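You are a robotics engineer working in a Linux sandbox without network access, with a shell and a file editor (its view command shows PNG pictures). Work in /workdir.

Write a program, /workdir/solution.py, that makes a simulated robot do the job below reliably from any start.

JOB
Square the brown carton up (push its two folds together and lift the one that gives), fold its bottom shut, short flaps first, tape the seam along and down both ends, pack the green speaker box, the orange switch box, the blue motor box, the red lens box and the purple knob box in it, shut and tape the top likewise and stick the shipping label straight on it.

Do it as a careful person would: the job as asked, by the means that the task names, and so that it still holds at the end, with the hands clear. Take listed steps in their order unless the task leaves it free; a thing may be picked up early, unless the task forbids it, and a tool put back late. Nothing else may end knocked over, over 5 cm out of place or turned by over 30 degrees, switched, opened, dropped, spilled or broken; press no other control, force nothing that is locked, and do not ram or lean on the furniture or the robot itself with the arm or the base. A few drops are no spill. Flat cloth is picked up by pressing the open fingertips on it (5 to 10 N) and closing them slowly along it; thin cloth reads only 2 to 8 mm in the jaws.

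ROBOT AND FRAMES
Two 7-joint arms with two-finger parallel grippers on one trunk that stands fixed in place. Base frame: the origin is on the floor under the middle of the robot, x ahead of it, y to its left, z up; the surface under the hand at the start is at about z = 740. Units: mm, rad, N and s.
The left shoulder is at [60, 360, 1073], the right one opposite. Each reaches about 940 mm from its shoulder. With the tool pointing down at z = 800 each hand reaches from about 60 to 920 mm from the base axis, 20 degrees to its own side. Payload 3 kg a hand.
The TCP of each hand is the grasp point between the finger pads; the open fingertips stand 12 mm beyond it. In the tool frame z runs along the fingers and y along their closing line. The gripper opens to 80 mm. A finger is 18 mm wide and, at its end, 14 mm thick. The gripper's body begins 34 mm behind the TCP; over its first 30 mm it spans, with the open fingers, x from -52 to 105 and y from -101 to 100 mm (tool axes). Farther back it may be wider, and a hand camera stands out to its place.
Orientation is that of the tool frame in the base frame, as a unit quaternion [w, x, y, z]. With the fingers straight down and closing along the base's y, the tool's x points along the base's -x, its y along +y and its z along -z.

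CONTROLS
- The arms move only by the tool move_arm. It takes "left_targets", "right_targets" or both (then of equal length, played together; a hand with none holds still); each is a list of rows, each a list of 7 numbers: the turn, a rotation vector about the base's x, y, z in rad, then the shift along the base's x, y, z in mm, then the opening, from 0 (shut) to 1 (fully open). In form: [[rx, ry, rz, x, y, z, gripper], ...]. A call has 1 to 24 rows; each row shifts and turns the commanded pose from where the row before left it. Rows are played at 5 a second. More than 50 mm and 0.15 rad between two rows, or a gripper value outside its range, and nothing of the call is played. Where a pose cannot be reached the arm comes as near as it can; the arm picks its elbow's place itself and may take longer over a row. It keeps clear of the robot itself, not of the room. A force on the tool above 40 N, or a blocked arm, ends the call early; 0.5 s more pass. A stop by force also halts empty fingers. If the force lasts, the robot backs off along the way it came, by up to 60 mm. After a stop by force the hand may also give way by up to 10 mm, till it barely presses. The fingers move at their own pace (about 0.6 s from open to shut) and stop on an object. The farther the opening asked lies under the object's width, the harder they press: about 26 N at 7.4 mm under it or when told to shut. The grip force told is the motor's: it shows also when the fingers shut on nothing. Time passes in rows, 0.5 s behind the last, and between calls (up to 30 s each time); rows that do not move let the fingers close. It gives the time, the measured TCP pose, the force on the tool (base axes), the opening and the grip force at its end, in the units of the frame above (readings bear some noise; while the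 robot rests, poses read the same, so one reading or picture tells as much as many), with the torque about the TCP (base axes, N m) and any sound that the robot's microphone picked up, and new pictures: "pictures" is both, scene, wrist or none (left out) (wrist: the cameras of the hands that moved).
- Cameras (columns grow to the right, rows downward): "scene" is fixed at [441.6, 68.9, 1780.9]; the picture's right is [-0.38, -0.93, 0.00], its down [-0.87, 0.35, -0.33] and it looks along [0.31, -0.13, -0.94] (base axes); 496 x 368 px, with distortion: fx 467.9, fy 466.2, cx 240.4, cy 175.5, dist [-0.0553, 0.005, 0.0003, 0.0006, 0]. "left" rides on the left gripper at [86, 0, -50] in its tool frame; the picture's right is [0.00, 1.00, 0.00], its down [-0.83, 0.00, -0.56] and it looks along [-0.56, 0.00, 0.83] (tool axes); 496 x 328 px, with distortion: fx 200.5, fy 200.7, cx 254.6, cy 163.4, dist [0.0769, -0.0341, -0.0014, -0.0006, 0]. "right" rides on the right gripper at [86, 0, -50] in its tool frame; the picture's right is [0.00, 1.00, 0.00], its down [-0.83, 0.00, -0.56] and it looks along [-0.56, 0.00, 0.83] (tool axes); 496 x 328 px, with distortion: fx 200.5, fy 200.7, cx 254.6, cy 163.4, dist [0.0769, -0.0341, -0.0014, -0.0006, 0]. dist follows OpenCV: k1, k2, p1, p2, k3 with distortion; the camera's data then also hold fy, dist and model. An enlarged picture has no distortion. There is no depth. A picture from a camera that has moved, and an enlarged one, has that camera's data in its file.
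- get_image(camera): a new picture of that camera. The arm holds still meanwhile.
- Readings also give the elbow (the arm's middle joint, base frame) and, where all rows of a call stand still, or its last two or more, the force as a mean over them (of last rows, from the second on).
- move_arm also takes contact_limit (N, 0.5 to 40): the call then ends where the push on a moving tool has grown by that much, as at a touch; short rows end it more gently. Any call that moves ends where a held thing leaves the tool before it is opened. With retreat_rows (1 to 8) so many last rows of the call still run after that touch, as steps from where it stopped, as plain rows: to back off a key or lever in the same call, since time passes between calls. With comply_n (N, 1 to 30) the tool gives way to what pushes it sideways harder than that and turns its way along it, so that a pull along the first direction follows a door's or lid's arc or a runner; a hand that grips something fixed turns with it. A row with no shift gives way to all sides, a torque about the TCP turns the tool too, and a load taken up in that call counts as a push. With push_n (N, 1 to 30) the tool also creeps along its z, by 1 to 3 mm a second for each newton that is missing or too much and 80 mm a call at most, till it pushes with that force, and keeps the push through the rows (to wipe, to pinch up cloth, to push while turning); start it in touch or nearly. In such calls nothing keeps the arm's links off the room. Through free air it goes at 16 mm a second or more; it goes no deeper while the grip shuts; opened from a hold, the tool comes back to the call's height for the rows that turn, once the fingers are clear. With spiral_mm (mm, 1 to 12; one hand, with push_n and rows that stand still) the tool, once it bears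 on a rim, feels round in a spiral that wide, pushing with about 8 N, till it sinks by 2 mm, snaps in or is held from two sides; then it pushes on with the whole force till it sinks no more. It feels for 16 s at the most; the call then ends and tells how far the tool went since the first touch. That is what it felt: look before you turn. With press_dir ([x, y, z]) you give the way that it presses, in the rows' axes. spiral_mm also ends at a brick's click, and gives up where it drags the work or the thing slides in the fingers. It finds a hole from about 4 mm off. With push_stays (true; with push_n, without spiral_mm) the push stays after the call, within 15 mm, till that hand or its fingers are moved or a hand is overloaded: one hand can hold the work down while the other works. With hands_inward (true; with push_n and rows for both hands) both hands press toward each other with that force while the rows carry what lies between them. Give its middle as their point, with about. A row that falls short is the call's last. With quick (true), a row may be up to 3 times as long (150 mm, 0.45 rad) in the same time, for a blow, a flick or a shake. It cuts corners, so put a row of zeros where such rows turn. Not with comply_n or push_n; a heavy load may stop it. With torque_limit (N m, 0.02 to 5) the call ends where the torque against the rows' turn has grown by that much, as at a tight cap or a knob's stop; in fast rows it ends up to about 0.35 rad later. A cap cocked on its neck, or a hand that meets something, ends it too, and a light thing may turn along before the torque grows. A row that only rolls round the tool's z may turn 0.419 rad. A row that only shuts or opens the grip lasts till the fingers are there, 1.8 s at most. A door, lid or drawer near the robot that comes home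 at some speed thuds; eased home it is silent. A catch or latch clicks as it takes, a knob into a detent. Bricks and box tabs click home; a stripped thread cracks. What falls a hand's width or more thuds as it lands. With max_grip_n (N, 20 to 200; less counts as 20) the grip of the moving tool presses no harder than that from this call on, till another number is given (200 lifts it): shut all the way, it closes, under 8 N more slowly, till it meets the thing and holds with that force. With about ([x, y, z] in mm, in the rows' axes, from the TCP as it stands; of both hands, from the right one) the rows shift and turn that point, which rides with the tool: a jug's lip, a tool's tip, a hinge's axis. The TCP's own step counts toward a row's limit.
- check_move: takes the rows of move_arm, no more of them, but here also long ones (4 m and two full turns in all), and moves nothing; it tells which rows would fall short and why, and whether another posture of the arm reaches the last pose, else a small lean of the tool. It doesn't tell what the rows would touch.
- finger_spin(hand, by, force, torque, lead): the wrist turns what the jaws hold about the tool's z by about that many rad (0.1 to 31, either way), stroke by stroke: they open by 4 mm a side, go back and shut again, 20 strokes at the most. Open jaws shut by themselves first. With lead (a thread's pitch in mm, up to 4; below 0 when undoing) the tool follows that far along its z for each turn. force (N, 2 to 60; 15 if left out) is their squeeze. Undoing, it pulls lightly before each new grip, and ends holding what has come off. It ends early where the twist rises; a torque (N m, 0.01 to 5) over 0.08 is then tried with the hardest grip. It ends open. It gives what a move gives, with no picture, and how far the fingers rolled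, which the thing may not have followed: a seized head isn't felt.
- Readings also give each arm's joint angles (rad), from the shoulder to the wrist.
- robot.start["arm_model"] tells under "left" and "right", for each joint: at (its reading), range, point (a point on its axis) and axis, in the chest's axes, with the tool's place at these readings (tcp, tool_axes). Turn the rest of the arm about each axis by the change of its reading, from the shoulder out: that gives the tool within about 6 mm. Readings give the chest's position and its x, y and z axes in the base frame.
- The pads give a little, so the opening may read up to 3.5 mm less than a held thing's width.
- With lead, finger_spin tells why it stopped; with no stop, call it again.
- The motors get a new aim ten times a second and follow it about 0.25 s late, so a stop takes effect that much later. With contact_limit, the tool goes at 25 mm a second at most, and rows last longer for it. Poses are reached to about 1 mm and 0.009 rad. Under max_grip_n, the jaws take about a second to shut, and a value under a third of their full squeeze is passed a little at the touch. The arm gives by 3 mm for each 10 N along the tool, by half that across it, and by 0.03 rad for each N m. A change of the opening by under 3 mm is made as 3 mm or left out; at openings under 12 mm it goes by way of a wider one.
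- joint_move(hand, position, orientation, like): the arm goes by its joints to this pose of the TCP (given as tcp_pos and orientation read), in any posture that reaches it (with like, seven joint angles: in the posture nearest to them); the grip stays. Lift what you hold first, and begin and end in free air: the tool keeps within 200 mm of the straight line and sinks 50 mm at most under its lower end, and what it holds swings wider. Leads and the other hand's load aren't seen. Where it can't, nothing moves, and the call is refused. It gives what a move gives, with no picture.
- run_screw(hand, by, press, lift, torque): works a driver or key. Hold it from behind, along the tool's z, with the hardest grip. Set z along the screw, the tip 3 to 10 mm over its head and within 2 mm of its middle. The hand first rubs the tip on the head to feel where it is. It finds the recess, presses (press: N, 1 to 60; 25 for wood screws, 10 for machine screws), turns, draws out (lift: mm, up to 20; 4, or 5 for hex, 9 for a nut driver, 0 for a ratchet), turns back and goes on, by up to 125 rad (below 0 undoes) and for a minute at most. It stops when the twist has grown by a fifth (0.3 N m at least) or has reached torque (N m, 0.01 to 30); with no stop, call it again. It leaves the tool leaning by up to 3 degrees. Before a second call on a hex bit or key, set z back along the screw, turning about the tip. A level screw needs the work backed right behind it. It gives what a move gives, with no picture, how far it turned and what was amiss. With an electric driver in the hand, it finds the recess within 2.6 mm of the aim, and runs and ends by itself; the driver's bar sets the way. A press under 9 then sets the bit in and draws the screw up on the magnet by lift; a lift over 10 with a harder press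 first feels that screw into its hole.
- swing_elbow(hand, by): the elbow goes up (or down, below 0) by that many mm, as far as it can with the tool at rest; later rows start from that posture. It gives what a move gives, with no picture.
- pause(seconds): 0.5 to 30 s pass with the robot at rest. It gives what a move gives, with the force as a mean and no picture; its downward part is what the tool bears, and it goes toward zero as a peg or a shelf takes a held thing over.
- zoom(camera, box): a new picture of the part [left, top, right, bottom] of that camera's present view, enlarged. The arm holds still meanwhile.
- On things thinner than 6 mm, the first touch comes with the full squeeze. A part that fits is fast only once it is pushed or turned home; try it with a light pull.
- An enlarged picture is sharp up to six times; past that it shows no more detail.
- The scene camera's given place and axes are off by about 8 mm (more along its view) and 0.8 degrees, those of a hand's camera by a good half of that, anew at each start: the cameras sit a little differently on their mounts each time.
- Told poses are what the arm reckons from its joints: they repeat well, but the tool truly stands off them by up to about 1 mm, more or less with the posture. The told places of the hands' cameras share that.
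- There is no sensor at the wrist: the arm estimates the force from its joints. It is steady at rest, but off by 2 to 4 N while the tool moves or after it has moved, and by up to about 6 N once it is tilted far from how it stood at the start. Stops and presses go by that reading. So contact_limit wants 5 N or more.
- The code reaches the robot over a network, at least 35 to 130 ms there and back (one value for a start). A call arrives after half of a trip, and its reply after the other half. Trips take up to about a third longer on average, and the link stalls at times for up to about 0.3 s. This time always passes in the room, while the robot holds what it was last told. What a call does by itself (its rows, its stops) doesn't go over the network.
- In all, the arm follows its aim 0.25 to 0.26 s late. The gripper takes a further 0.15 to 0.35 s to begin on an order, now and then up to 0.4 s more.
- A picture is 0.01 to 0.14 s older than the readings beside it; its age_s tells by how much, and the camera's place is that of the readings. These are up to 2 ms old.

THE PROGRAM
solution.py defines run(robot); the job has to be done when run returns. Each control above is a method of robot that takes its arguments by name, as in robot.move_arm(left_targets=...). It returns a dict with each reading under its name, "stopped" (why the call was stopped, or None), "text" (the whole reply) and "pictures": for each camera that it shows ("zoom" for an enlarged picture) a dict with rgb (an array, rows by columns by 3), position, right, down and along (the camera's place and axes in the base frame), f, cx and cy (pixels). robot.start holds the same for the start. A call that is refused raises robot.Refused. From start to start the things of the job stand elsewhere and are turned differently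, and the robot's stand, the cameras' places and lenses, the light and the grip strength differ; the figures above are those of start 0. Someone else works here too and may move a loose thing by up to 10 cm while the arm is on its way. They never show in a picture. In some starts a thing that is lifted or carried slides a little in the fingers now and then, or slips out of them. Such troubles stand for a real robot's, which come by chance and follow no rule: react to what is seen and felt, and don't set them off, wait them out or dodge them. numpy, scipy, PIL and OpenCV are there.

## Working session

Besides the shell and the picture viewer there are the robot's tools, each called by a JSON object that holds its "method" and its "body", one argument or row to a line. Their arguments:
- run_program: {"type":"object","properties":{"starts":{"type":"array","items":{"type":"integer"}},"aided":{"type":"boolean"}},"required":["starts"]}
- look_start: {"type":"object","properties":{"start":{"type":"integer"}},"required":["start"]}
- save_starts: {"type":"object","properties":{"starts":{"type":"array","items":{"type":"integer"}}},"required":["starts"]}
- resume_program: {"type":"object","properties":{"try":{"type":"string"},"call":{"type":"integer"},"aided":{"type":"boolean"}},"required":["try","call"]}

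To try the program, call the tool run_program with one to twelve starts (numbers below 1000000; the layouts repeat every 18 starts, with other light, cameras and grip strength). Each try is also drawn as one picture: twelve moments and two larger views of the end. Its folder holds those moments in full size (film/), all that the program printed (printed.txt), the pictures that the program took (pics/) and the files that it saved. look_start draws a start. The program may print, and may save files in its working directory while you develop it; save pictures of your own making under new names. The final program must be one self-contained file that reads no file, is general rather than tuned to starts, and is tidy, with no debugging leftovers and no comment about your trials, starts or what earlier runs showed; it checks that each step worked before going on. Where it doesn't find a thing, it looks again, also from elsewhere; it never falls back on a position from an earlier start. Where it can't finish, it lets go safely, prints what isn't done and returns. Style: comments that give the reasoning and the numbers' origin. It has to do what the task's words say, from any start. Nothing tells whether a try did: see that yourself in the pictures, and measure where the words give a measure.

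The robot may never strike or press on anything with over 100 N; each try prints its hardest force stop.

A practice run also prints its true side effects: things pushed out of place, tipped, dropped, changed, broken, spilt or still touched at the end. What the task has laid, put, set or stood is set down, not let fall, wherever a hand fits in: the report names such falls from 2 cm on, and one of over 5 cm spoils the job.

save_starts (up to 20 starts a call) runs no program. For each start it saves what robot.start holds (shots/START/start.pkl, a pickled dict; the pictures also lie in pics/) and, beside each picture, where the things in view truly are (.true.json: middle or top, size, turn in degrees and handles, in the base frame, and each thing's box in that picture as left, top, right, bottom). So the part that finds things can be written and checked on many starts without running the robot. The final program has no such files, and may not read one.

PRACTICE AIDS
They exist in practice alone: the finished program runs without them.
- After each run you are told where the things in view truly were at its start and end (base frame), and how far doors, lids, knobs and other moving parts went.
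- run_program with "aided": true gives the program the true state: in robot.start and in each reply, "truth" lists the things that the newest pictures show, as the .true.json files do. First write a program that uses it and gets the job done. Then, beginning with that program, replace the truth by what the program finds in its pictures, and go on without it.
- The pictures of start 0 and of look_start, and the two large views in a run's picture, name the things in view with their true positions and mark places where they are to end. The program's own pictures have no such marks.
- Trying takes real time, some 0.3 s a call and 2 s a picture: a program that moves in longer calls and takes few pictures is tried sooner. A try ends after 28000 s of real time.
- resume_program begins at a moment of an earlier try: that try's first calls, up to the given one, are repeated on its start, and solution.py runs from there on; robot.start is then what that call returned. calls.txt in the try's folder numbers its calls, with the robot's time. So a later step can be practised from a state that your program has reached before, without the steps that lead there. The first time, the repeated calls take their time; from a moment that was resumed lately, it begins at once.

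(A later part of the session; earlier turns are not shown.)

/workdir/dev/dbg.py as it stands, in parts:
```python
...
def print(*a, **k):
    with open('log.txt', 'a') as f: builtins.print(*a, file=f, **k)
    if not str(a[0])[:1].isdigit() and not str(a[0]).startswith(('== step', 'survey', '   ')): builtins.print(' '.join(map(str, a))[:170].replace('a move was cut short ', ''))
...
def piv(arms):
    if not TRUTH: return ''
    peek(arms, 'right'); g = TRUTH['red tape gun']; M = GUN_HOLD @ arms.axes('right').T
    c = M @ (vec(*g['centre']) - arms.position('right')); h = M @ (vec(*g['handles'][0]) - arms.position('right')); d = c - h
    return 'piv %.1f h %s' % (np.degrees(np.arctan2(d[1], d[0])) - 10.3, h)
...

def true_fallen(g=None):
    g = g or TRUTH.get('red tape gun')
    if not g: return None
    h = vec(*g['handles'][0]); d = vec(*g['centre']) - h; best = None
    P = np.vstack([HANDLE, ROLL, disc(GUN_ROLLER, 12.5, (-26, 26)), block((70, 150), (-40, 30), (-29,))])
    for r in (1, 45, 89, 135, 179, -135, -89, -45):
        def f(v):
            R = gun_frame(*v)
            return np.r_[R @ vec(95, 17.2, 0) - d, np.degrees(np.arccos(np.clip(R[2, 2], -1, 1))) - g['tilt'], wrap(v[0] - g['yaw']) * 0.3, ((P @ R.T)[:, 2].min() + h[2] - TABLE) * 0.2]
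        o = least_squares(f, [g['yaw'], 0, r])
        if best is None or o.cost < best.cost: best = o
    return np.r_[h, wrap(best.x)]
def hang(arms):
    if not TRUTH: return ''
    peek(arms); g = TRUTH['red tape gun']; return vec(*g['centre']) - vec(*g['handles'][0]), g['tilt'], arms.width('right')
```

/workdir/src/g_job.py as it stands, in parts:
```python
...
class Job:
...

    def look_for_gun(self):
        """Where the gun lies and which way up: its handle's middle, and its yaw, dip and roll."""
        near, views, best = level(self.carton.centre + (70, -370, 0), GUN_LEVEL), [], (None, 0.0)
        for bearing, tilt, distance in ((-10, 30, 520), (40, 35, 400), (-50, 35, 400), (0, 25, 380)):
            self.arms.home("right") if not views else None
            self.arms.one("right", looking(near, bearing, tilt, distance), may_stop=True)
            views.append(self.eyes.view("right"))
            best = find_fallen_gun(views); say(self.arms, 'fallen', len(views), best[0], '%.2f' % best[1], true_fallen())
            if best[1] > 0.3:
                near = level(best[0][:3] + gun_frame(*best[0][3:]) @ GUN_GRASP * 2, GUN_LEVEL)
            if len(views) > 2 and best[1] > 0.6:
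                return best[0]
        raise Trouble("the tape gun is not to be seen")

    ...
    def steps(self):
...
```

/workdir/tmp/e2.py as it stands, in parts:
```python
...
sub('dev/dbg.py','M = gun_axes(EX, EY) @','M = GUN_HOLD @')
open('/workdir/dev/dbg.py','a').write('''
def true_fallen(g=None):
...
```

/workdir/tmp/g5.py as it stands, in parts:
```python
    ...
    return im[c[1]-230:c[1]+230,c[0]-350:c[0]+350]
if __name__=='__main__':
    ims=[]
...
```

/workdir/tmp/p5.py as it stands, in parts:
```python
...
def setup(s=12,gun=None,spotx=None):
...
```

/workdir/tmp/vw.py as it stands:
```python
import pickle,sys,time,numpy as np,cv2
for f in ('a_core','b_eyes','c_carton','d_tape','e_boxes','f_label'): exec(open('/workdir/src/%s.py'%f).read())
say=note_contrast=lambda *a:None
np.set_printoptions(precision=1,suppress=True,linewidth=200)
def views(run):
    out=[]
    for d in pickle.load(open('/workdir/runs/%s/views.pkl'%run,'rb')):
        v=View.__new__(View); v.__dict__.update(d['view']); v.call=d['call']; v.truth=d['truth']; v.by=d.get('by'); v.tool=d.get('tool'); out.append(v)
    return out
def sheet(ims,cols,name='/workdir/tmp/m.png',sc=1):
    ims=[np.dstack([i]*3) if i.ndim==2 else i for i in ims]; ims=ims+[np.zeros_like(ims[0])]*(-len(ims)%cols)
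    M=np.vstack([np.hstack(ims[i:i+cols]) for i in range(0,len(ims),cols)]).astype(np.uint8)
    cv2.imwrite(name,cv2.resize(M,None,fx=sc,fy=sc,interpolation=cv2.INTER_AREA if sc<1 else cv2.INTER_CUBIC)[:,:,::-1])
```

```bash
cd /workdir; cat > tmp/g7.py <<'E'
from gl import *
import p5
g,m,job=p5.setup(7); globals().update({k:v for k,v in g.items() if k not in('print','__builtins__')})
g['hang']=g['true_fallen']=lambda *a:0; g['coloured']=lambda *a:np.ones(3,bool)
for k,(nm,st) in enumerate(job.steps()): st()
seen=set()
for w,st,q in m.log:
    if 'JOINT' in w:
        t=w.split('/')[-2:]; d=int(w.split()[-3]); s=int(w.split()[-1])
        if (s>25 or d>100) and (t[0],t[1]) not in seen: seen.add((t[0],t[1])); print(t,'clear %d'%st['clear'][0],[np.round(x,2) for x in q.values()])
E
python tmp/g7.py
```

```text
['act:294', 'take_gun:60 JOINT dev 90 sink 88'] clear 348 [array([ 1.04,  0.74, -1.49,  1.9 ,  1.23,  1.38,  1.28])]
['taped:307', 'home:199 JOINT dev 85 sink 82'] clear 253 [array([ 0.06,  0.2 ,  0.04,  1.83, -0.01,  1.11,  0.1 ])]
['taped:307', 'home:199 JOINT dev 84 sink 80'] clear 249 [array([ 0.06,  0.2 ,  0.04,  1.83, -0.01,  1.11,  0.1 ])]
```

```bash
cd /workdir; cat > tmp/g8.py <<'E'
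from vw import *
TRUTH={}
src=open('/workdir/dev/dbg.py').read(); exec(src[src.index('def true_fallen'):src.index('def hang')])
def groups(run):
    G=[]; last=-9
    for v in views(run):
        if 'look_for_gun' in v.by:
            if not G or len(G[-1])==3: G.append([])
            G[-1].append(v)
    out=[]
    for g in G:
        t=true_fallen(g[-1].truth['red tape gun'])
        if not out or np.abs(t-out[-1][1]).max()>25: out.append((g,t))
    return out
if __name__=='__main__':
    ims=[]
    for s in (9,7):
        for g,t in groups('064_start%d'%s)[:8]:
            if abs(t[5])>10 or t[3]>100 and len(ims)<15: print(s,t); ims+=[v.rgb for v in g]
    sheet(ims[:15],3)
E
cd tmp; python g8.py
```

```text
9 [ 745.  -304.   908.   112.5   48.2   90. ]
9 [ 773.  -440.   772.   111.9  -20.5   90. ]
9 [ 743.  -407.   769.   103.9   -0.     0. ]
9 [ 788.  -257.   772.  -149.   -20.6   90. ]
7 [ 815.  -558.   772.   128.1  -20.5   90. ]
```

View /workdir/tmp/m.png

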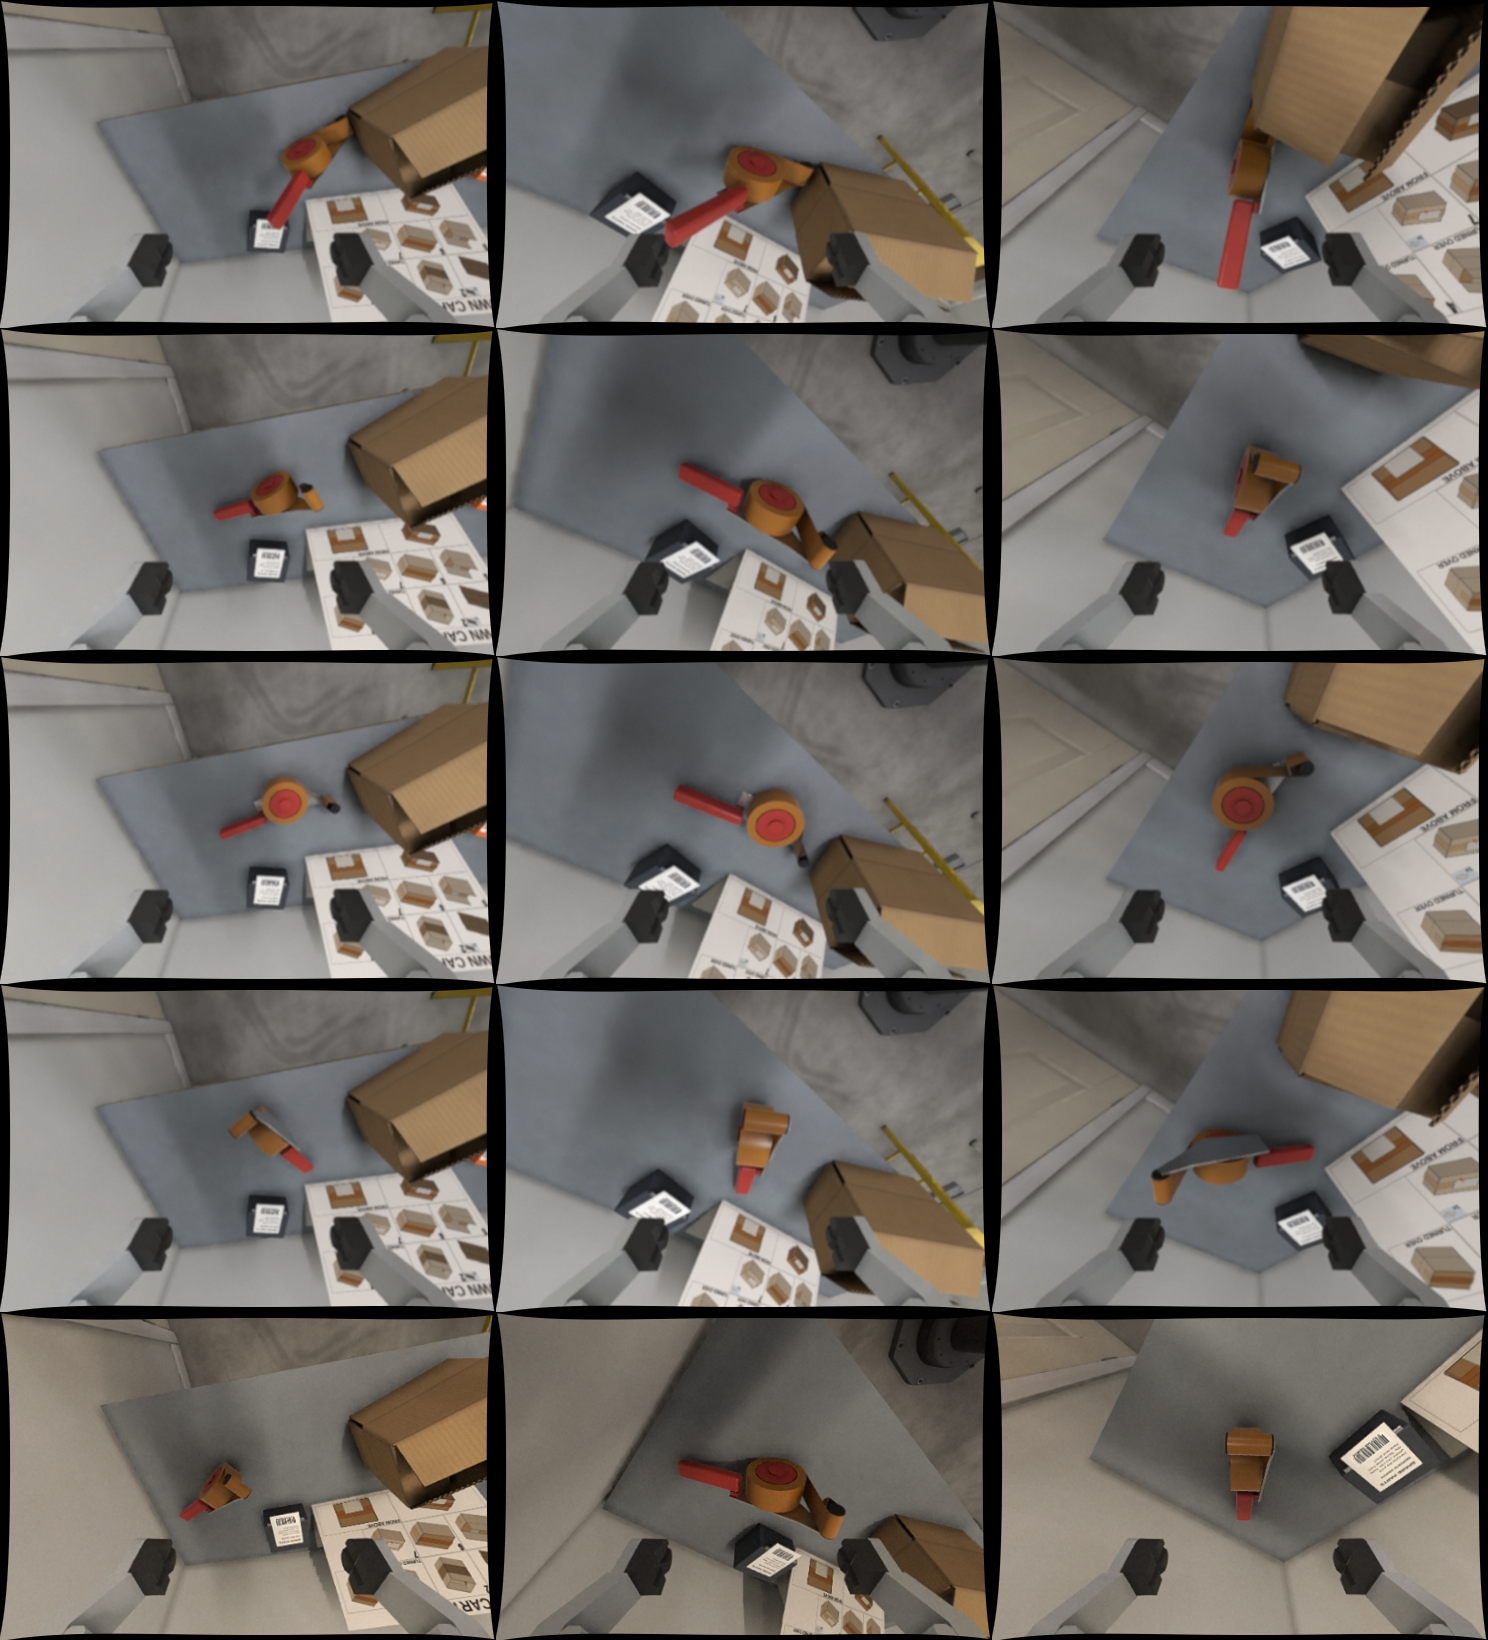

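```bash
cd /workdir && wc -l src/*.py dev/*.py dev/*.sh && cat src/a_core.py
```

```text
   213 src/a_core.py
   229 src/b_eyes.py
   318 src/c_carton.py
   247 src/d_tape.py
   188 src/e_boxes.py
    79 src/f_label.py
   367 src/g_job.py
   112 dev/dbg.py
    17 dev/e1.py
    18 dev/e10.py
    25 dev/e11.py
    20 dev/e12.py
    20 dev/e13.py
    32 dev/e14.py
    20 dev/e15.py
    23 dev/e16.py
    18 dev/e17.py
    21 dev/e18.py
    14 dev/e19.py
    18 dev/e2.py
    12 dev/e20.py
    15 dev/e21.py
    31 dev/e22.py
    16 dev/e23.py
    21 dev/e24.py
    29 dev/e25.py
    29 dev/e26.py
    34 dev/e27.py
    13 dev/e28.py
     5 dev/e29.py
    50 dev/e3.py
    12 dev/e30.py
     8 dev/e31.py
     8 dev/e32.py
    11 dev/e33.py
    16 dev/e4.py
    18 dev/e5.py
    11 dev/e6.py
    19 dev/e7.py
    45 dev/e8.py
    54 dev/e9.py
    44 dev/kin.py
   114 dev/lib0.py
    73 dev/mock.py
    39 dev/plan.py
    31 dev/x.py
     4 dev/b.sh
     3 dev/mk.sh
     2 dev/x.sh
  2766 total
import itertools

import cv2
import numpy as np
from scipy.ndimage import map_coordinates
from scipy.optimize import least_squares
from scipy.spatial.transform import Rotation

EX, EY, EZ = np.eye(3)
HANDS = ("left", "right")
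SIDE = {"left": 1, "right": -1}
SHOULDER = {hand: np.array([60.0, 360.0 * SIDE[hand], 1073.0]) for hand in HANDS}
TABLE = 740.0
HOME_JOINTS = 0.1, 0.2, 0.05, 1.85, 0, 1.1, 0.25


class Trouble(Exception):
    """Something did not go as planned."""


# ---------------------------------------------------------------- geometry

def vec(*values):
    return np.array(values, float)


def level(point, z=0):
    """The point moved plumb to a height."""
    return vec(point[0], point[1], z)


def unit(v):
    return np.asarray(v, float) / np.linalg.norm(v)


def sind(deg):
    return np.sin(np.radians(deg))


def cosd(deg):
    return np.cos(np.radians(deg))


def heading(deg):
    """Level unit vector, so many degrees to the left of straight ahead."""
    return vec(cosd(deg), sind(deg), 0)


def bearing_of(v):
    return np.degrees(np.arctan2(v[1], v[0]))


def wrap(deg, period=360):
    return (deg + period / 2) % period - period / 2


def turn(axis, deg):
    return Rotation.from_rotvec(unit(axis) * np.radians(deg)).as_matrix()


def tool(along, camera_side):
    """Tool axes with the fingers along one direction and the camera toward another."""
    z = unit(along)
    x = unit(camera_side - z * np.dot(camera_side, z))
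    return np.column_stack([x, np.cross(z, x), z])


def upright(camera_side, pitch=0):
    """Fingers down, then swung toward the camera's side by pitch degrees."""
    return tool(-EZ * cosd(pitch) + camera_side * sind(pitch),
                camera_side * cosd(pitch) + EZ * sind(pitch))


def placed(point, axes, part, grip=None):
    """The waypoint that puts a part of the tool (given in tool axes) on a point."""
    return point - axes @ part, axes, grip


def both(pose, *stops):
    """Waypoints for both hands from one rule, pose(hand, *stop)."""
    return {hand: [pose(hand, *stop) for stop in stops] for hand in HANDS}


# ---------------------------------------------------------------- the arms

class Arms:
    """Moves both hands through waypoints (position, axes, opening) and keeps the readings."""

    def __init__(self, robot):
        self.robot = robot
        self.reading = robot.start
        self.sounds = ""
        self.aim = {}
        self.grip = {}
        for hand in HANDS:
            self.grip[hand] = min(1.0, self.width(hand) / 80)
            self.aim[hand] = (self.position(hand), self.axes(hand))

    def call(self, control, **arguments):
        try:
            reply = getattr(self.robot, control)(**arguments)
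        except self.robot.Refused as refusal:
            raise Trouble("the robot refused: %s" % refusal)
        return self.note(reply)

    def note(self, reply):
        if "left_tcp_pos" in reply:
            self.reading = reply
        self.sounds += "".join(line for line in reply["text"].split("\n") if line.startswith("heard"))
        return reply

    def position(self, hand):
        return vec(*self.reading[hand + "_tcp_pos"])

    def axes(self, hand):
        w, x, y, z = self.reading[hand + "_orientation"]
        return Rotation.from_quat([x, y, z, w]).as_matrix()

    def force(self, hand):
        return vec(*(self.reading.get(hand + "_mean force") or self.reading[hand + "_contact_force"]))

    def width(self, hand):
        return self.reading[hand + "_grip_width"]

    def holds(self, hand, least):
        """Whether the jaws are shut on something at least that thick."""
        return self.grip[hand] == 0 and self.width(hand) > least

    def move(self, left=None, right=None, step=45, swing=0.14, may_stop=False, **options):
        """Play waypoints, both hands in step. None in a waypoint keeps what was.
        Returns False if a touch or the arm's reach ended the move, where that is allowed."""
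        ways = {hand: way for hand, way in zip(HANDS, (left, right)) if way}
        rows = {hand: [] for hand in ways}
        for k in range(max(map(len, ways.values()))):
            legs = {}
            for hand, way in ways.items():
                point, axes, grip = (tuple(way[k]) + (None,))[:3] if k < len(way) else (None,) * 3
                old_point, old_axes = self.aim[hand]
                point = old_point if point is None else point
                axes = old_axes if axes is None else axes
                if grip is not None:
                    self.grip[hand] = grip
                legs[hand] = np.r_[Rotation.from_matrix(axes @ old_axes.T).as_rotvec(), point - old_point]
                self.aim[hand] = (point, axes)
            count = max(1, *(int(np.ceil(max(np.linalg.norm(leg[:3]) / swing, np.linalg.norm(leg[3:]) / step)))
                             for leg in legs.values()))
            for hand, leg in legs.items():
                rows[hand] += [(leg / count).tolist() + [float(self.grip[hand])]] * count
        for first in range(0, len(rows[hand]), 24):
            targets = {hand + "_targets": rows[hand][first:first + 24] for hand in rows}
            if not self.went_through(self.call("move_arm", pictures="none", **targets, **options), ways, may_stop):
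                return False
        return True

    def went_through(self, reply, hands, may_stop=False):
        if not reply["stopped"] and "out of reach" not in reply["text"]:
            return True
        for hand in hands:
            self.aim[hand] = (self.position(hand), self.axes(hand))
        if not may_stop:
            raise Trouble("a move was cut short (%s)" % (reply["stopped"] or "out of reach"))
        return False

    def one(self, hand, *way, **options):
        return self.move(**{hand: way}, **options)

    def shift(self, hand, by, grip=None, **options):
        return self.one(hand, (self.aim[hand][0] + by, None, grip), **options)

    def set_grip(self, hand, grip):
        self.one(hand, (None, None, grip), (None, None), (None, None))

    def rest(self, seconds=0.5):
        self.call("pause", seconds=seconds)

    def posture(self, hand, point, axes, joints):
        """Go by the joints into a known posture: the elbow drifts in straight moves."""
        x, y, z, w = Rotation.from_matrix(axes).as_quat().tolist()
        reply = self.call("joint_move", hand=hand, position=point.tolist(), orientation=[w, x, y, z], like=list(joints))
        self.aim[hand] = (point, axes)
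        self.went_through(reply, [hand])

    def rise(self, hand, height, grip=None):
        """Go straight up to a height, if the hand is not above it already."""
        if self.aim[hand][0][2] < height - 1:
            self.one(hand, (level(self.aim[hand][0], height), None), may_stop=True)
        if grip not in (None, self.grip[hand]):
            self.one(hand, (None, None, grip))

    def home(self, *hands):
        """Raise the hands, unwind their wrists and bring them to the robot's sides, elbows up."""
        for hand in hands:
            point, axes = self.aim[hand]
            place = vec(670, 300 * SIDE[hand], 1060)
            roll = np.degrees(self.reading[hand + "_joint angles"][6] - HOME_JOINTS[6]) * SIDE[hand]
            high = level(point, max(point[2], 1000))
            self.one(hand, (high, axes), *[(high + (place - high) * part, axes @ turn(EZ, roll * part)) for part in (0.33, 0.67, 1)],
                     (place, upright(-EX)), may_stop=True)
            self.posture(hand, place, upright(-EX), HOME_JOINTS)

    def draw_back(self):
        """Set down what is held, take the hands out along their fingers and bring them home."""
        for hand in HANDS:
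            if self.holds(hand, 15):
                self.one(hand, (level(self.aim[hand][0], TABLE + 30), None), step=10, contact_limit=10, may_stop=True)
            if self.holds(hand, 1.5):
                self.set_grip(hand, min(1.0, (self.width(hand) + 16) / 80))
            if self.aim[hand][0][2] < 1000:
                self.shift(hand, self.aim[hand][1][:, 2] * -50 + EZ * 10, step=12, may_stop=True)
        for hand in HANDS:
            self.rise(hand, 1020)
        # The hand that is further over on its own side makes way for the other.
        self.home(*sorted(HANDS, key=lambda hand: -SIDE[hand] * self.aim[hand][0][1]))
```

```bash
cd /workdir && cat src/b_eyes.py
```

```text
# ---------------------------------------------------------------- seeing

CAMERA, CAMERA_LEAN = vec(86, 0, -50), 34.2   # a hand camera's place on the tool, and its lean to the fingers


def looking(target, bearing, tilt, distance):
    """The waypoint from which a hand's camera faces a bearing and sees a point, tilt degrees off plumb."""
    sight = heading(bearing) * sind(tilt) - EZ * cosd(tilt)
    return placed(target - sight * distance, upright(-heading(bearing), CAMERA_LEAN - tilt), CAMERA, 1.0)


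class View:
    """One picture of a hand's camera, freed of distortion."""

    def __init__(self, hand, picture):
        self.hand = hand
        self.lens = np.array([[picture["f"], 0, picture["cx"]], [0, picture["fy"], picture["cy"]], [0, 0, 1]])
        self.rgb = cv2.undistort(np.asarray(picture["rgb"]), self.lens, vec(*picture["dist"]))
        self.told = vec(*picture["position"]), np.column_stack([picture[k] for k in ("right", "down", "along")])
        self.place, self.axes = self.told
        # Known pixels: inside the picture and clear of the open fingers in its lowest third.
        self.known = cv2.erode(self.rgb.any(axis=2).astype(np.uint8), np.ones((5, 5)), borderValue=0) > 0
        for side in (1, -1):
            finger = vec((68, 64), (112, 64), (215, 175), (110, 175), (68, 110)) * (side, 1) + self.lens[:2, 2]
            self.known &= cv2.fillPoly(np.zeros(self.known.shape), [finger.astype(np.int32)], 1) == 0

    def mount(self, error):
        """Allow for how the camera sits on its mount: a shift and a turn, in its own axes."""
        place, axes = self.told
        self.place, self.axes = place + axes @ error[:3], axes @ Rotation.from_rotvec(error[3:]).as_matrix()
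        return self

    def project(self, points):
        seen = (points - self.place) @ self.axes @ self.lens.T
        return seen[..., :2] / np.maximum(seen[..., 2:], 1)

    def rays(self, pixels):
        return np.c_[pixels, np.ones(len(pixels))] @ np.linalg.inv(self.lens).T @ self.axes.T

    def on_level(self, pixels, z):
        rays = self.rays(pixels)
        return self.place + rays * (z - self.place[2]) / np.minimum(rays[:, 2:], -0.05)


def calibrate(views):
    """How both cameras sit on their mounts. Two rays to one spot of the room must meet."""
    sift, spots = cv2.SIFT_create(contrastThreshold=0.02), []
    for view in views:
        keys, looks = sift.detectAndCompute(cv2.cvtColor(view.rgb, cv2.COLOR_RGB2GRAY), view.known.astype(np.uint8))
        spots.append((vec(*[key.pt for key in keys]), looks))
    pairs = []
    for i, j in itertools.combinations(range(len(views)), 2):
        same = np.array([(a.queryIdx, a.trainIdx) for a, b in cv2.BFMatcher().knnMatch(spots[i][1], spots[j][1], k=2)
                         if a.distance < 0.75 * b.distance])
        if len(same) > 5:
            pairs.append((views[i], views[j], spots[i][0][same[:, 0]], spots[j][0][same[:, 1]]))
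    # The mounts are good to about 3 mm and 0.3 degrees on each axis: that is the unit of the unknowns.
    spread = np.repeat([3, np.radians(0.3)], 3)

    def misses(errors):
        for view in views:
            view.mount(errors.reshape(2, 6)[HANDS.index(view.hand)] * spread)
        pixels = []
        for one, other, here, there in pairs:
            a, b, base = one.rays(here), other.rays(there), unit(other.place - one.place)
            slope = np.hypot(np.linalg.norm(np.cross(base, a), axis=1), np.linalg.norm(np.cross(base, b), axis=1))
            pixels.append(np.cross(a, b) @ base / slope * one.lens[0, 0])
        return np.concatenate(pixels)

    errors = np.zeros(12)
    for scale in (2, 1, 0.4):
        weights = 1 / (1 + (misses(errors) / scale) ** 2)
        errors = least_squares(lambda e: np.r_[misses(e) * weights / scale / 2, e], errors).x
    misses(errors)
    return dict(zip(HANDS, errors.reshape(2, 6) * spread))


# Hue (degrees, from and to) and saturation (percent, from and to) of each colour.
COLOURS = {"green": (95, 165, 30, 100), "orange": (12, 26, 58, 100), "blue": (205, 242, 38, 100),
           "red": (-18, 11, 42, 100), "purple": (252, 305, 28, 100), "brown": (20, 42, 32, 100)}


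def coloured(view, colour):
    hue, saturation, value = np.moveaxis(cv2.cvtColor(cv2.GaussianBlur(view.rgb, (3, 3), 0.7).astype(np.float32),
                                                      cv2.COLOR_RGB2HSV), 2, 0)
    first, last, least, most = COLOURS[colour]
    return ((hue - first) % 360 < last - first) & (least < saturation * 100) & (saturation * 100 <= most) & (value > 22)


def blobs(mask, smallest=25):
    closed = cv2.morphologyEx(mask.astype(np.uint8), cv2.MORPH_CLOSE, np.ones((3, 3)))
    found = cv2.findContours(closed, cv2.RETR_EXTERNAL, cv2.CHAIN_APPROX_NONE)[0]
    return [blob for blob in found if cv2.contourArea(blob) >= smallest]


def filled(view, shapes):
    mask = np.zeros(view.known.shape, np.uint8)
    for shape in shapes:
        cv2.fillPoly(mask, [shape], 1)
    return mask


def depth_map(mask):
    """For each pixel, how far inside the mask it lies; below zero outside."""
    inside, outside = (cv2.distanceTransform(m, cv2.DIST_L2, cv2.DIST_MASK_PRECISE) for m in (mask, 1 - mask))
    return np.clip(inside.astype(float) - outside + 0.5 - mask, -60, 60)


def sample(image, pixels):
    return map_coordinates(image, [pixels[..., 1], pixels[..., 0]], order=1, mode="nearest")


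def outline(view, parts):
    """Points on the outline of a thing made of convex parts, as weights on the parts' corners."""
    pixels = view.project(np.vstack(parts))
    corner, weights, hulls, first = np.eye(len(pixels)), [], [], 0
    for part in parts:
        hull = first + cv2.convexHull(pixels[first:first + len(part)].astype(np.float32), returnPoints=False)[:, 0]
        hulls.append(np.round(pixels[hull]).astype(np.int32))
        for a, b in zip(hull, np.roll(hull, 1)):
            count = int(min(np.linalg.norm(pixels[a] - pixels[b]), 400) / 3) + 1
            weights += [corner[a] * t + corner[b] * (1 - t) for t in (np.arange(count) + 0.5) / count]
        first += len(part)
    weights = np.array(weights)
    at, whole = view.project(weights @ np.vstack(parts)), filled(view, blobs(filled(view, hulls)))
    return weights[(sample(depth_map(whole), at) < 1.6) & (sample(view.known * 1.0, at) > 0.99)]


def fit(views, masks, shape, guess, scales=(6, 2, 1)):
    """Lay the outline of shape(numbers) on the edge of the masks.
    Gives the numbers, and the share of the outline that lies within 2 pixels of an edge."""
    maps, numbers = [depth_map(mask) for mask in masks], np.r_[guess, 0.0]
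    for scale in scales:
        outlines = [outline(view, shape(numbers[:-1])) for view in views]
        if sum(map(len, outlines)) < 15:
            return guess, 0.0

        def misses(trial):
            # The last number takes up the blur, which makes a mask a little too fat or too thin.
            corners = np.vstack(shape(trial[:-1]))
            off = [sample(m, view.project(w @ corners)) - np.tanh(trial[-1]) for view, m, w in zip(views, maps, outlines)]
            return np.concatenate(off + [(trial - np.r_[guess, 0]) * 0.01])

        found = least_squares(misses, numbers, loss="cauchy", f_scale=scale, max_nfev=25)
        numbers = found.x
    return numbers[:-1], float(np.mean(abs(found.fun[:-len(numbers)]) < 2))


def block(xs, ys, zs):
    return vec(*itertools.product(xs, ys, zs))


def posed(parts, x, y, yaw):
    return [part @ turn(EZ, yaw).T + (x, y, 0) for part in parts]


def best_fit(views, masks, shape, guesses, enough=0.85):
    """The best fit from several first guesses, which are tried until one is good enough."""
    best = None, 0.0
    for guess in guesses:
        best = best_of([best, fit(views, masks, shape, vec(*guess))])
        if best[1] > enough:
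            break
    return best


def best_of(fits):
    return max(fits, key=lambda found: found[1], default=(None, 0.0))


def middle_of(view, blob, z):
    moments = cv2.moments(blob)
    return view.on_level(vec((moments["m10"], moments["m01"])) / moments["m00"], z)[0]


class Eyes:
    """Takes pictures with the hands' cameras."""

    def __init__(self, arms):
        self.arms = arms
        self.errors = {hand: np.zeros(6) for hand in HANDS}

    def view(self, hand):
        picture = self.arms.call("get_image", camera=hand)["pictures"][hand]
        return View(hand, picture).mount(self.errors[hand])

    def survey(self):
        """Look over the whole table with both hands, and calibrate their cameras on the way."""
        def pose(hand, x, y, z, bearing, tilt, distance):
            return looking(vec(x, y * SIDE[hand], z), bearing * SIDE[hand], tilt, distance)

        stops = ((800, 330, 740, 35, 35, 430), (760, 260, 740, 0, 30, 480), (900, 150, 800, 0, 55, 400),
                 (820, 60, 740, -40, 35, 430), (760, 40, 740, -80, 30, 400))
        for hand in reversed(HANDS):
            self.arms.posture(hand, *pose(hand, *stops[0])[:2], (0.15, 0.25, 0.05, 1.8, 0, 1.05, 0.8))
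        views = []
        for stop in stops:
            self.arms.move(**both(pose, stop))
            views += [self.view(hand) for hand in HANDS]
        self.errors = calibrate(views)
        return views

    def overview(self, point, bearing, tilt):
        """Raise the hands and look at a point from its left and its right."""
        self.arms.home(*HANDS)
        self.arms.move(**{hand: [looking(point, -bearing * SIDE[hand], tilt, 400)] for hand in HANDS}, may_stop=True)
        return [self.view(hand) for hand in HANDS]

    def search(self, hand, finder, near, name, good=0.8):
        """Look toward a place, from one side after another, until the finder is sure.
        Every view is well off plumb: from straight above, the lamps' glare washes out colours."""
        best = None, 0.0
        for twist, tilt, distance in ((0, 36, 330), (-35, 36, 330), (30, 45, 360), (-10, 30, 520)):
            bearing = bearing_of(near - SHOULDER[hand]) + twist * SIDE[hand]
            self.arms.rise(hand, 960, 1.0)
            try:
                self.arms.posture(hand, *looking(near, bearing, tilt, distance)[:2], HOME_JOINTS)
            except Trouble:
                continue
            view = self.view(hand)
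            best = best_of([best, finder(view)]); say(self.arms, 'search', name, best)
            if best[1] > good:
                break
            if best[1] > 0.3:
                near = level(best[0], near[2])
        if best[1] < 0.5:
            raise Trouble("the %s is not to be seen" % name)
        return best[0], view
```

```bash
cd /workdir && cat src/d_tape.py
```

```text
# ---------------------------------------------------------------- the tape gun

# The gun lies on its side plate. In its own frame x runs from the handle's middle to the head,
# y toward the roll's side and z away from the plate.
GUN_GRASP, GUN_BUTT, GUN_ROLL, GUN_ROLLER = vec(45, 0, 0), vec(-42, 0, 0), vec(130, 25, 0), vec(234, -35, 0)
ROLL_RADIUS, ROLLER_RADIUS = 55.0, 12.5
GUN_LEVEL = TABLE + 29
# The hand leans 26 degrees toward the gun's head: so its body rests on the handle and the gun cannot pivot.
GUN_HOLD = upright(EX, 26)


def disc(centre, radius, heights):
    return vec(*[centre + heading(angle) * radius + EZ * z for angle in range(0, 360, 20) for z in heights])


HANDLE, HUB, ROLL = block((-58, 69), (-8.5, 8.5), (-16, 16)), disc(GUN_ROLL, 34, (24,)), disc(GUN_ROLL, ROLL_RADIUS, (-24, 24))


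def gun_frame(yaw, dip=0, roll=0):
    """The gun's axes: turned to a bearing, its head dipped, and rolled so that its roll goes down."""
    return turn(EZ, yaw) @ turn(EY, dip) @ turn(EX, -roll)


def gun_shape(numbers):
    """The red parts of the lying gun: its handle, and the hub of its roll."""
    return posed([HANDLE + EZ * GUN_LEVEL, HUB + EZ * GUN_LEVEL], *numbers)


def find_gun(view):
    red = blobs(coloured(view, "red"), 60)
    middles = [middle_of(view, blob, GUN_LEVEL + 15) for blob in red]
    guesses = [(*handle[:2], bearing_of(hub - handle) - bearing_of(GUN_ROLL))
               for handle, hub in itertools.permutations(middles, 2) if 90 < np.linalg.norm(hub - handle) < 170]
    return best_fit([view], [filled(view, red)], gun_shape, guesses)


def carrying(point, *angles):
    return point, gun_frame(*angles) @ GUN_HOLD


def gun_grasp(gun, up=0, twist=0):
    return carrying(level(gun, GUN_LEVEL + up) + heading(gun[2]) * GUN_GRASP[0], gun[2] + twist)


def within_reach(gun):
    """The wrist cannot turn the camera nearer than 16 degrees to straight away from the shoulder.
    Where the gun points further right, the closing jaws swing it by what is missing."""
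    grasp = gun_grasp(gun)[0]
    yaw = max(gun[2], bearing_of(grasp - SHOULDER["right"]) + 16)
    return np.r_[(grasp - heading(yaw) * GUN_GRASP[0])[:2], yaw]


def take_gun(arms, eyes, gun):
    """Look at the gun once more from above it and grasp it. Gives its place as it lies in the jaws."""
    # Only with the elbow turned in does the wrist's range span both the gun's place and the seam.
    arms.home("right")
    arms.one("right", carrying(vec(680, -400, 1050), 100))
    arms.posture("right", *carrying(vec(680, -400, 1050), 60), (1.3, 0.8, -1.45, 2.0, 1.1, 1.3, 0.95))
    arms.one("right", gun_grasp(within_reach(gun), 220, 12) + (1.0,))
    gun, share = find_gun(eyes.view("right")); say(arms, 'gun', gun, share, gun_truth(), J(arms, 'right'))
    if share < 0.6:
        raise Trouble("the tape gun is not where it was")
    gun = within_reach(gun)
    arms.one("right", gun_grasp(gun, 120, 8) + (0.6,), gun_grasp(gun, 35))
    if not arms.one("right", gun_grasp(gun), step=5, contact_limit=20, may_stop=True) \
            and arms.position("right")[2] > GUN_LEVEL + 4:
        raise Trouble("the fingers came down on the tape gun")
    arms.set_grip("right", 0); say(arms, 'gun gripped', arms.width('right'), J(arms, 'right'))
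    if not 17 < arms.width("right") < 28:
        raise Trouble("the fingers missed the tape gun's handle")
    arms.shift("right", EZ * 35, step=10)
    return gun


def carry_gun(arms, *way):
    arms.one("right", *way, step=30, swing=0.1)


def low_way(gun, carton):
    """The heavy gun travels low: back from beside the label's feeder, then round to the carton's right end."""
    lifted = gun_grasp(gun, 35)
    x, y, z = level(carton.centre, lifted[0][2])
    stops = (vec(x - 35, lifted[0][1], z), 20), (vec(x + 20, y - 425, z), 60), (vec(x + 40, y - 375, z), 100)
    return [lifted] + [carrying(point, yaw) for point, yaw in stops if yaw > gun[2] - 20]


def roll_way(carton):
    """There, over free table, it is rolled on edge; it rises just enough for the roll and the hand."""
    return [carrying(carton.centre + (50, -360, 850), 108, 10, 45), carrying(carton.centre + (60, -345, 900), SEAM, 30, 90)]


def lay_gun_down(arms, gun, carton):
    carry_gun(arms, *low_way(gun, carton)[::-1])
    arms.one("right", gun_grasp(gun, 1), step=5, contact_limit=15, may_stop=True)
    arms.set_grip("right", 0.6)
    arms.one("right", gun_grasp(gun, 60), gun_grasp(gun, 220, 15))


def lay_strip(arms, eyes, gun, carton):
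    """Bring the gun to the carton, tape the right end and the seam to beyond its middle, and come away."""
    def roller(point, dip):
        frame = gun_frame(carton.seam, dip, 90)
        return point - frame @ (GUN_ROLLER - GUN_GRASP), frame @ GUN_HOLD

    def wall(depth, gap):
        return roller(carton.at(-(HALF_LONG + BOARD + ROLLER_RADIUS + gap), 0, SHUT_END - depth + gap * 0.4), 37)

    def seam(along, gap):
        return roller(carton.at(along, 0, SHUT_END + ROLLER_RADIUS + gap), 70)

    def check_grip():
        # The hand's camera sees the hub from 60 mm away: a slide of 3 mm changes a tenth of it.
        now = coloured(eyes.view("right"), "red"); say(arms, 'in hand %.2f' % (np.sum(now & grasped) / np.sum(now | grasped)), piv(arms))
        if np.sum(now & grasped) < 0.8 * np.sum(now | grasped):
            raise Trouble("the tape gun has slid in the fingers")

    def press(pose, where, first, normal):
        # Edge in until the tape is heard to come off the roll, or the card pushes back firmly.
        arms.one("right", pose(where, first + 4), step=8)
        free = arms.force("right") @ normal
        for gap in np.arange(first, -17, -1.5):
            arms.sounds = ""
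            arms.one("right", pose(where, gap), step=3)
            if "rip" in arms.sounds or arms.force("right") @ normal - free > 10:
                break
        say(arms, 'press %d %.1f' % (where, gap), free)
        return gap

    grasped = coloured(eyes.view("right"), "red")
    carry_gun(arms, *low_way(gun, carton), *roll_way(carton))
    way_back = roll_way(carton)[::-1]
    try:
        check_grip()
        carry_gun(arms, wall(48, 20))
        gap = 2
        for depth in (48, 30, 10):
            gap = press(wall, depth, gap + 3, -carton.along)
            arms.one("right", wall(depth, gap + 10), step=5)
        check_grip()
        arms.one("right", wall(-15, gap + 10), step=10)
        way_back = [seam(-150, 100), wall(-40, 50)] + way_back
        arms.one("right", seam(-104, 7), step=10, swing=0.06)
        gap = press(seam, -104, 2, EZ)
        for along in range(-84, 17, 20):
            arms.one("right", seam(along, gap - 2), step=7); say(arms, along)
        arms.one("right", seam(along, 100), step=20); say(arms, 'lifted', piv(arms))
    finally:
        if arms.holds("right", 15):
            arms.shift("right", EZ * 15)
            carry_gun(arms, *way_back)


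# ---------------------------------------------------------------- a tape gun that has fallen

def over_gun(arms, point, camera):
    """Bring the open right hand, fingers down, over a point, with the camera toward a bearing from 90 to 380."""
    arms.home("right")
    first, last = arms.aim["right"][0], vec(min(point[0], 800), point[1], 970)
    arms.one("right", *[(first + (last - first) * part, upright(heading(180 + (camera - 180) * part)), 1.0) for part in (0.5, 1)])


def close_on_gun(arms, point, axes, grip, least, most):
    arms.one("right", (point - axes[:, 2] * 70, axes, grip), (point - axes[:, 2] * 40, axes))
    arms.one("right", (point, axes), step=5, contact_limit=12)
    arms.set_grip("right", 0); say(arms, 'fallen gun gripped', arms.width('right'))
    if not least < arms.width("right") < most:
        raise Trouble("the fingers missed the fallen tape gun")


def topple_gun(arms, fallen, place):
    """Take the gun that stands on edge by the top of its roll, carry it to a free place,
    lean it far over toward its plate and let it sink onto that."""
    frame = gun_frame(*fallen[3:])
    centre, axle = fallen[:3] + frame @ GUN_ROLL, frame[:, 2]
    edge = unit(np.cross(axle, EZ))
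    camera = 170 + (bearing_of(edge) - 170) % 180
    axes = tool(np.cross(axle, edge), heading(camera))
    grasp = centre - axes[:, 2] * 35 - axle * 2
    over_gun(arms, grasp, camera)
    close_on_gun(arms, grasp, axes, 1.0, 42, 62)
    twist = np.clip(wrap(35 - fallen[3]), 180 - camera, 370 - camera)

    def pose(part, lean, up):
        # Leaning by 48 degrees, the hand's body is still 20 mm over the table and the roll's middle 57 mm.
        new = turn(EZ, twist * part) @ turn(edge, lean - np.degrees(np.arcsin(axle[2])))
        return level(centre + (place - centre) * part, TABLE + 57 + up) + new @ (grasp - centre), new @ axes

    arms.shift("right", EZ * 25, step=10)
    carry_gun(arms, *[pose(part, 0, 40) for part in (0.25, 0.5, 0.75, 1)], pose(1, 48, 25))
    arms.one("right", pose(1, 48, 1), step=5, contact_limit=10, may_stop=True)
    arms.set_grip("right", 1.0)
    arms.shift("right", arms.aim["right"][1][:, 2] * -70, step=8)


def drag_gun(arms, fallen, place):
    """Press the shut fingertips on the middle of the lying gun and slide it to a free place."""
    frame = gun_frame(*fallen[3:])
    top = fallen[:3] + frame @ (vec(130, 15, 29) * (1, 1, np.sign(frame[2, 2])))
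    over_gun(arms, top, 180)
    arms.one("right", (top + EZ * 40, upright(-EX, -20), 0.1))
    arms.one("right", (top, None), step=5, contact_limit=7, may_stop=True)
    arms.shift("right", level(place - top), step=12, push_n=9)
    arms.aim["right"] = arms.position("right"), arms.aim["right"][1]


def turn_gun(arms, fallen, place):
    """Lift the lying gun by its butt, so that it swings down between the fingers, and lay it down
    on its plate, pointing to the left."""
    frame = gun_frame(*fallen[3:])
    butt, length = fallen[:3] + frame @ GUN_BUTT, 288
    camera = 120 + (fallen[3] - 120) % 180
    last_camera = (camera - fallen[3] + 90 + 180 * (frame[2, 2] < 0)) % 360
    over_gun(arms, butt, camera)
    close_on_gun(arms, butt, upright(heading(camera)), 0.6, 14, 30)

    def pose(head, ahead, bearing, angle, lean=0, up=0):
        # The hand goes on an arc about the head, which stays on the table.
        point = level(head, TABLE + 29 * sind(angle) + length * cosd(angle) + up) - ahead * length * sind(angle)
        return point, turn(np.cross(ahead, EZ), lean) @ upright(heading(bearing))

    ahead, end = heading(fallen[3]), place + EY * 110
    carry_gun(arms, *[pose(butt + ahead * length, ahead, camera, angle) for angle in range(80, 29, -10)],
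              pose(butt + ahead * length, ahead, camera, 30, up=70))
    first = arms.aim["right"][0]
    last = pose(end, EY, last_camera, 15, up=40)[0]
    carry_gun(arms, *[(first + (last - first) * part, upright(heading(camera + (last_camera - camera) * part)))
                      for part in (0.25, 0.5, 0.75, 1)]); say(arms, 'hangs', hang(arms))
    # Leaning the hand tips the gun past plumb, against the friction of the pads.
    carry_gun(arms, pose(end, EY, last_camera, 15, 50, 40)); say(arms, 'leans', hang(arms))
    carry_gun(arms, *[pose(end, EY, last_camera, angle, np.interp(angle, (45, 80), (50, 0))) for angle in range(15, 91, 5)])
    arms.set_grip("right", 0.6)


def bare_spots(view, carton):
    """How many spots of the seam's right half and of the right end show no tape.
    Tape is a deeper orange than the card on both sides of it."""
    red, _, blue = np.moveaxis(cv2.blur(view.rgb.astype(np.float32), (3, 3)), 2, 0)
    depth_of_colour = (red - blue) / (red + blue + 1)
    spots = [(along, SHUT_END) for along in range(-100, 11, 10)] + [(-HALF_LONG - BOARD, SHUT_END - depth) for depth in (12, 26, 40)]

    def colour(along, up, fars):
        return np.median(sample(depth_of_colour, view.project(vec(*[carton.at(along, far, up) for far in fars]))))

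    contrast = vec(*[colour(*spot, (-12, -8, 8, 12)) - colour(*spot, (-55, -45, 45, 55)) for spot in spots]); note_contrast(contrast)
    return int(np.sum(contrast < 0.06))
```

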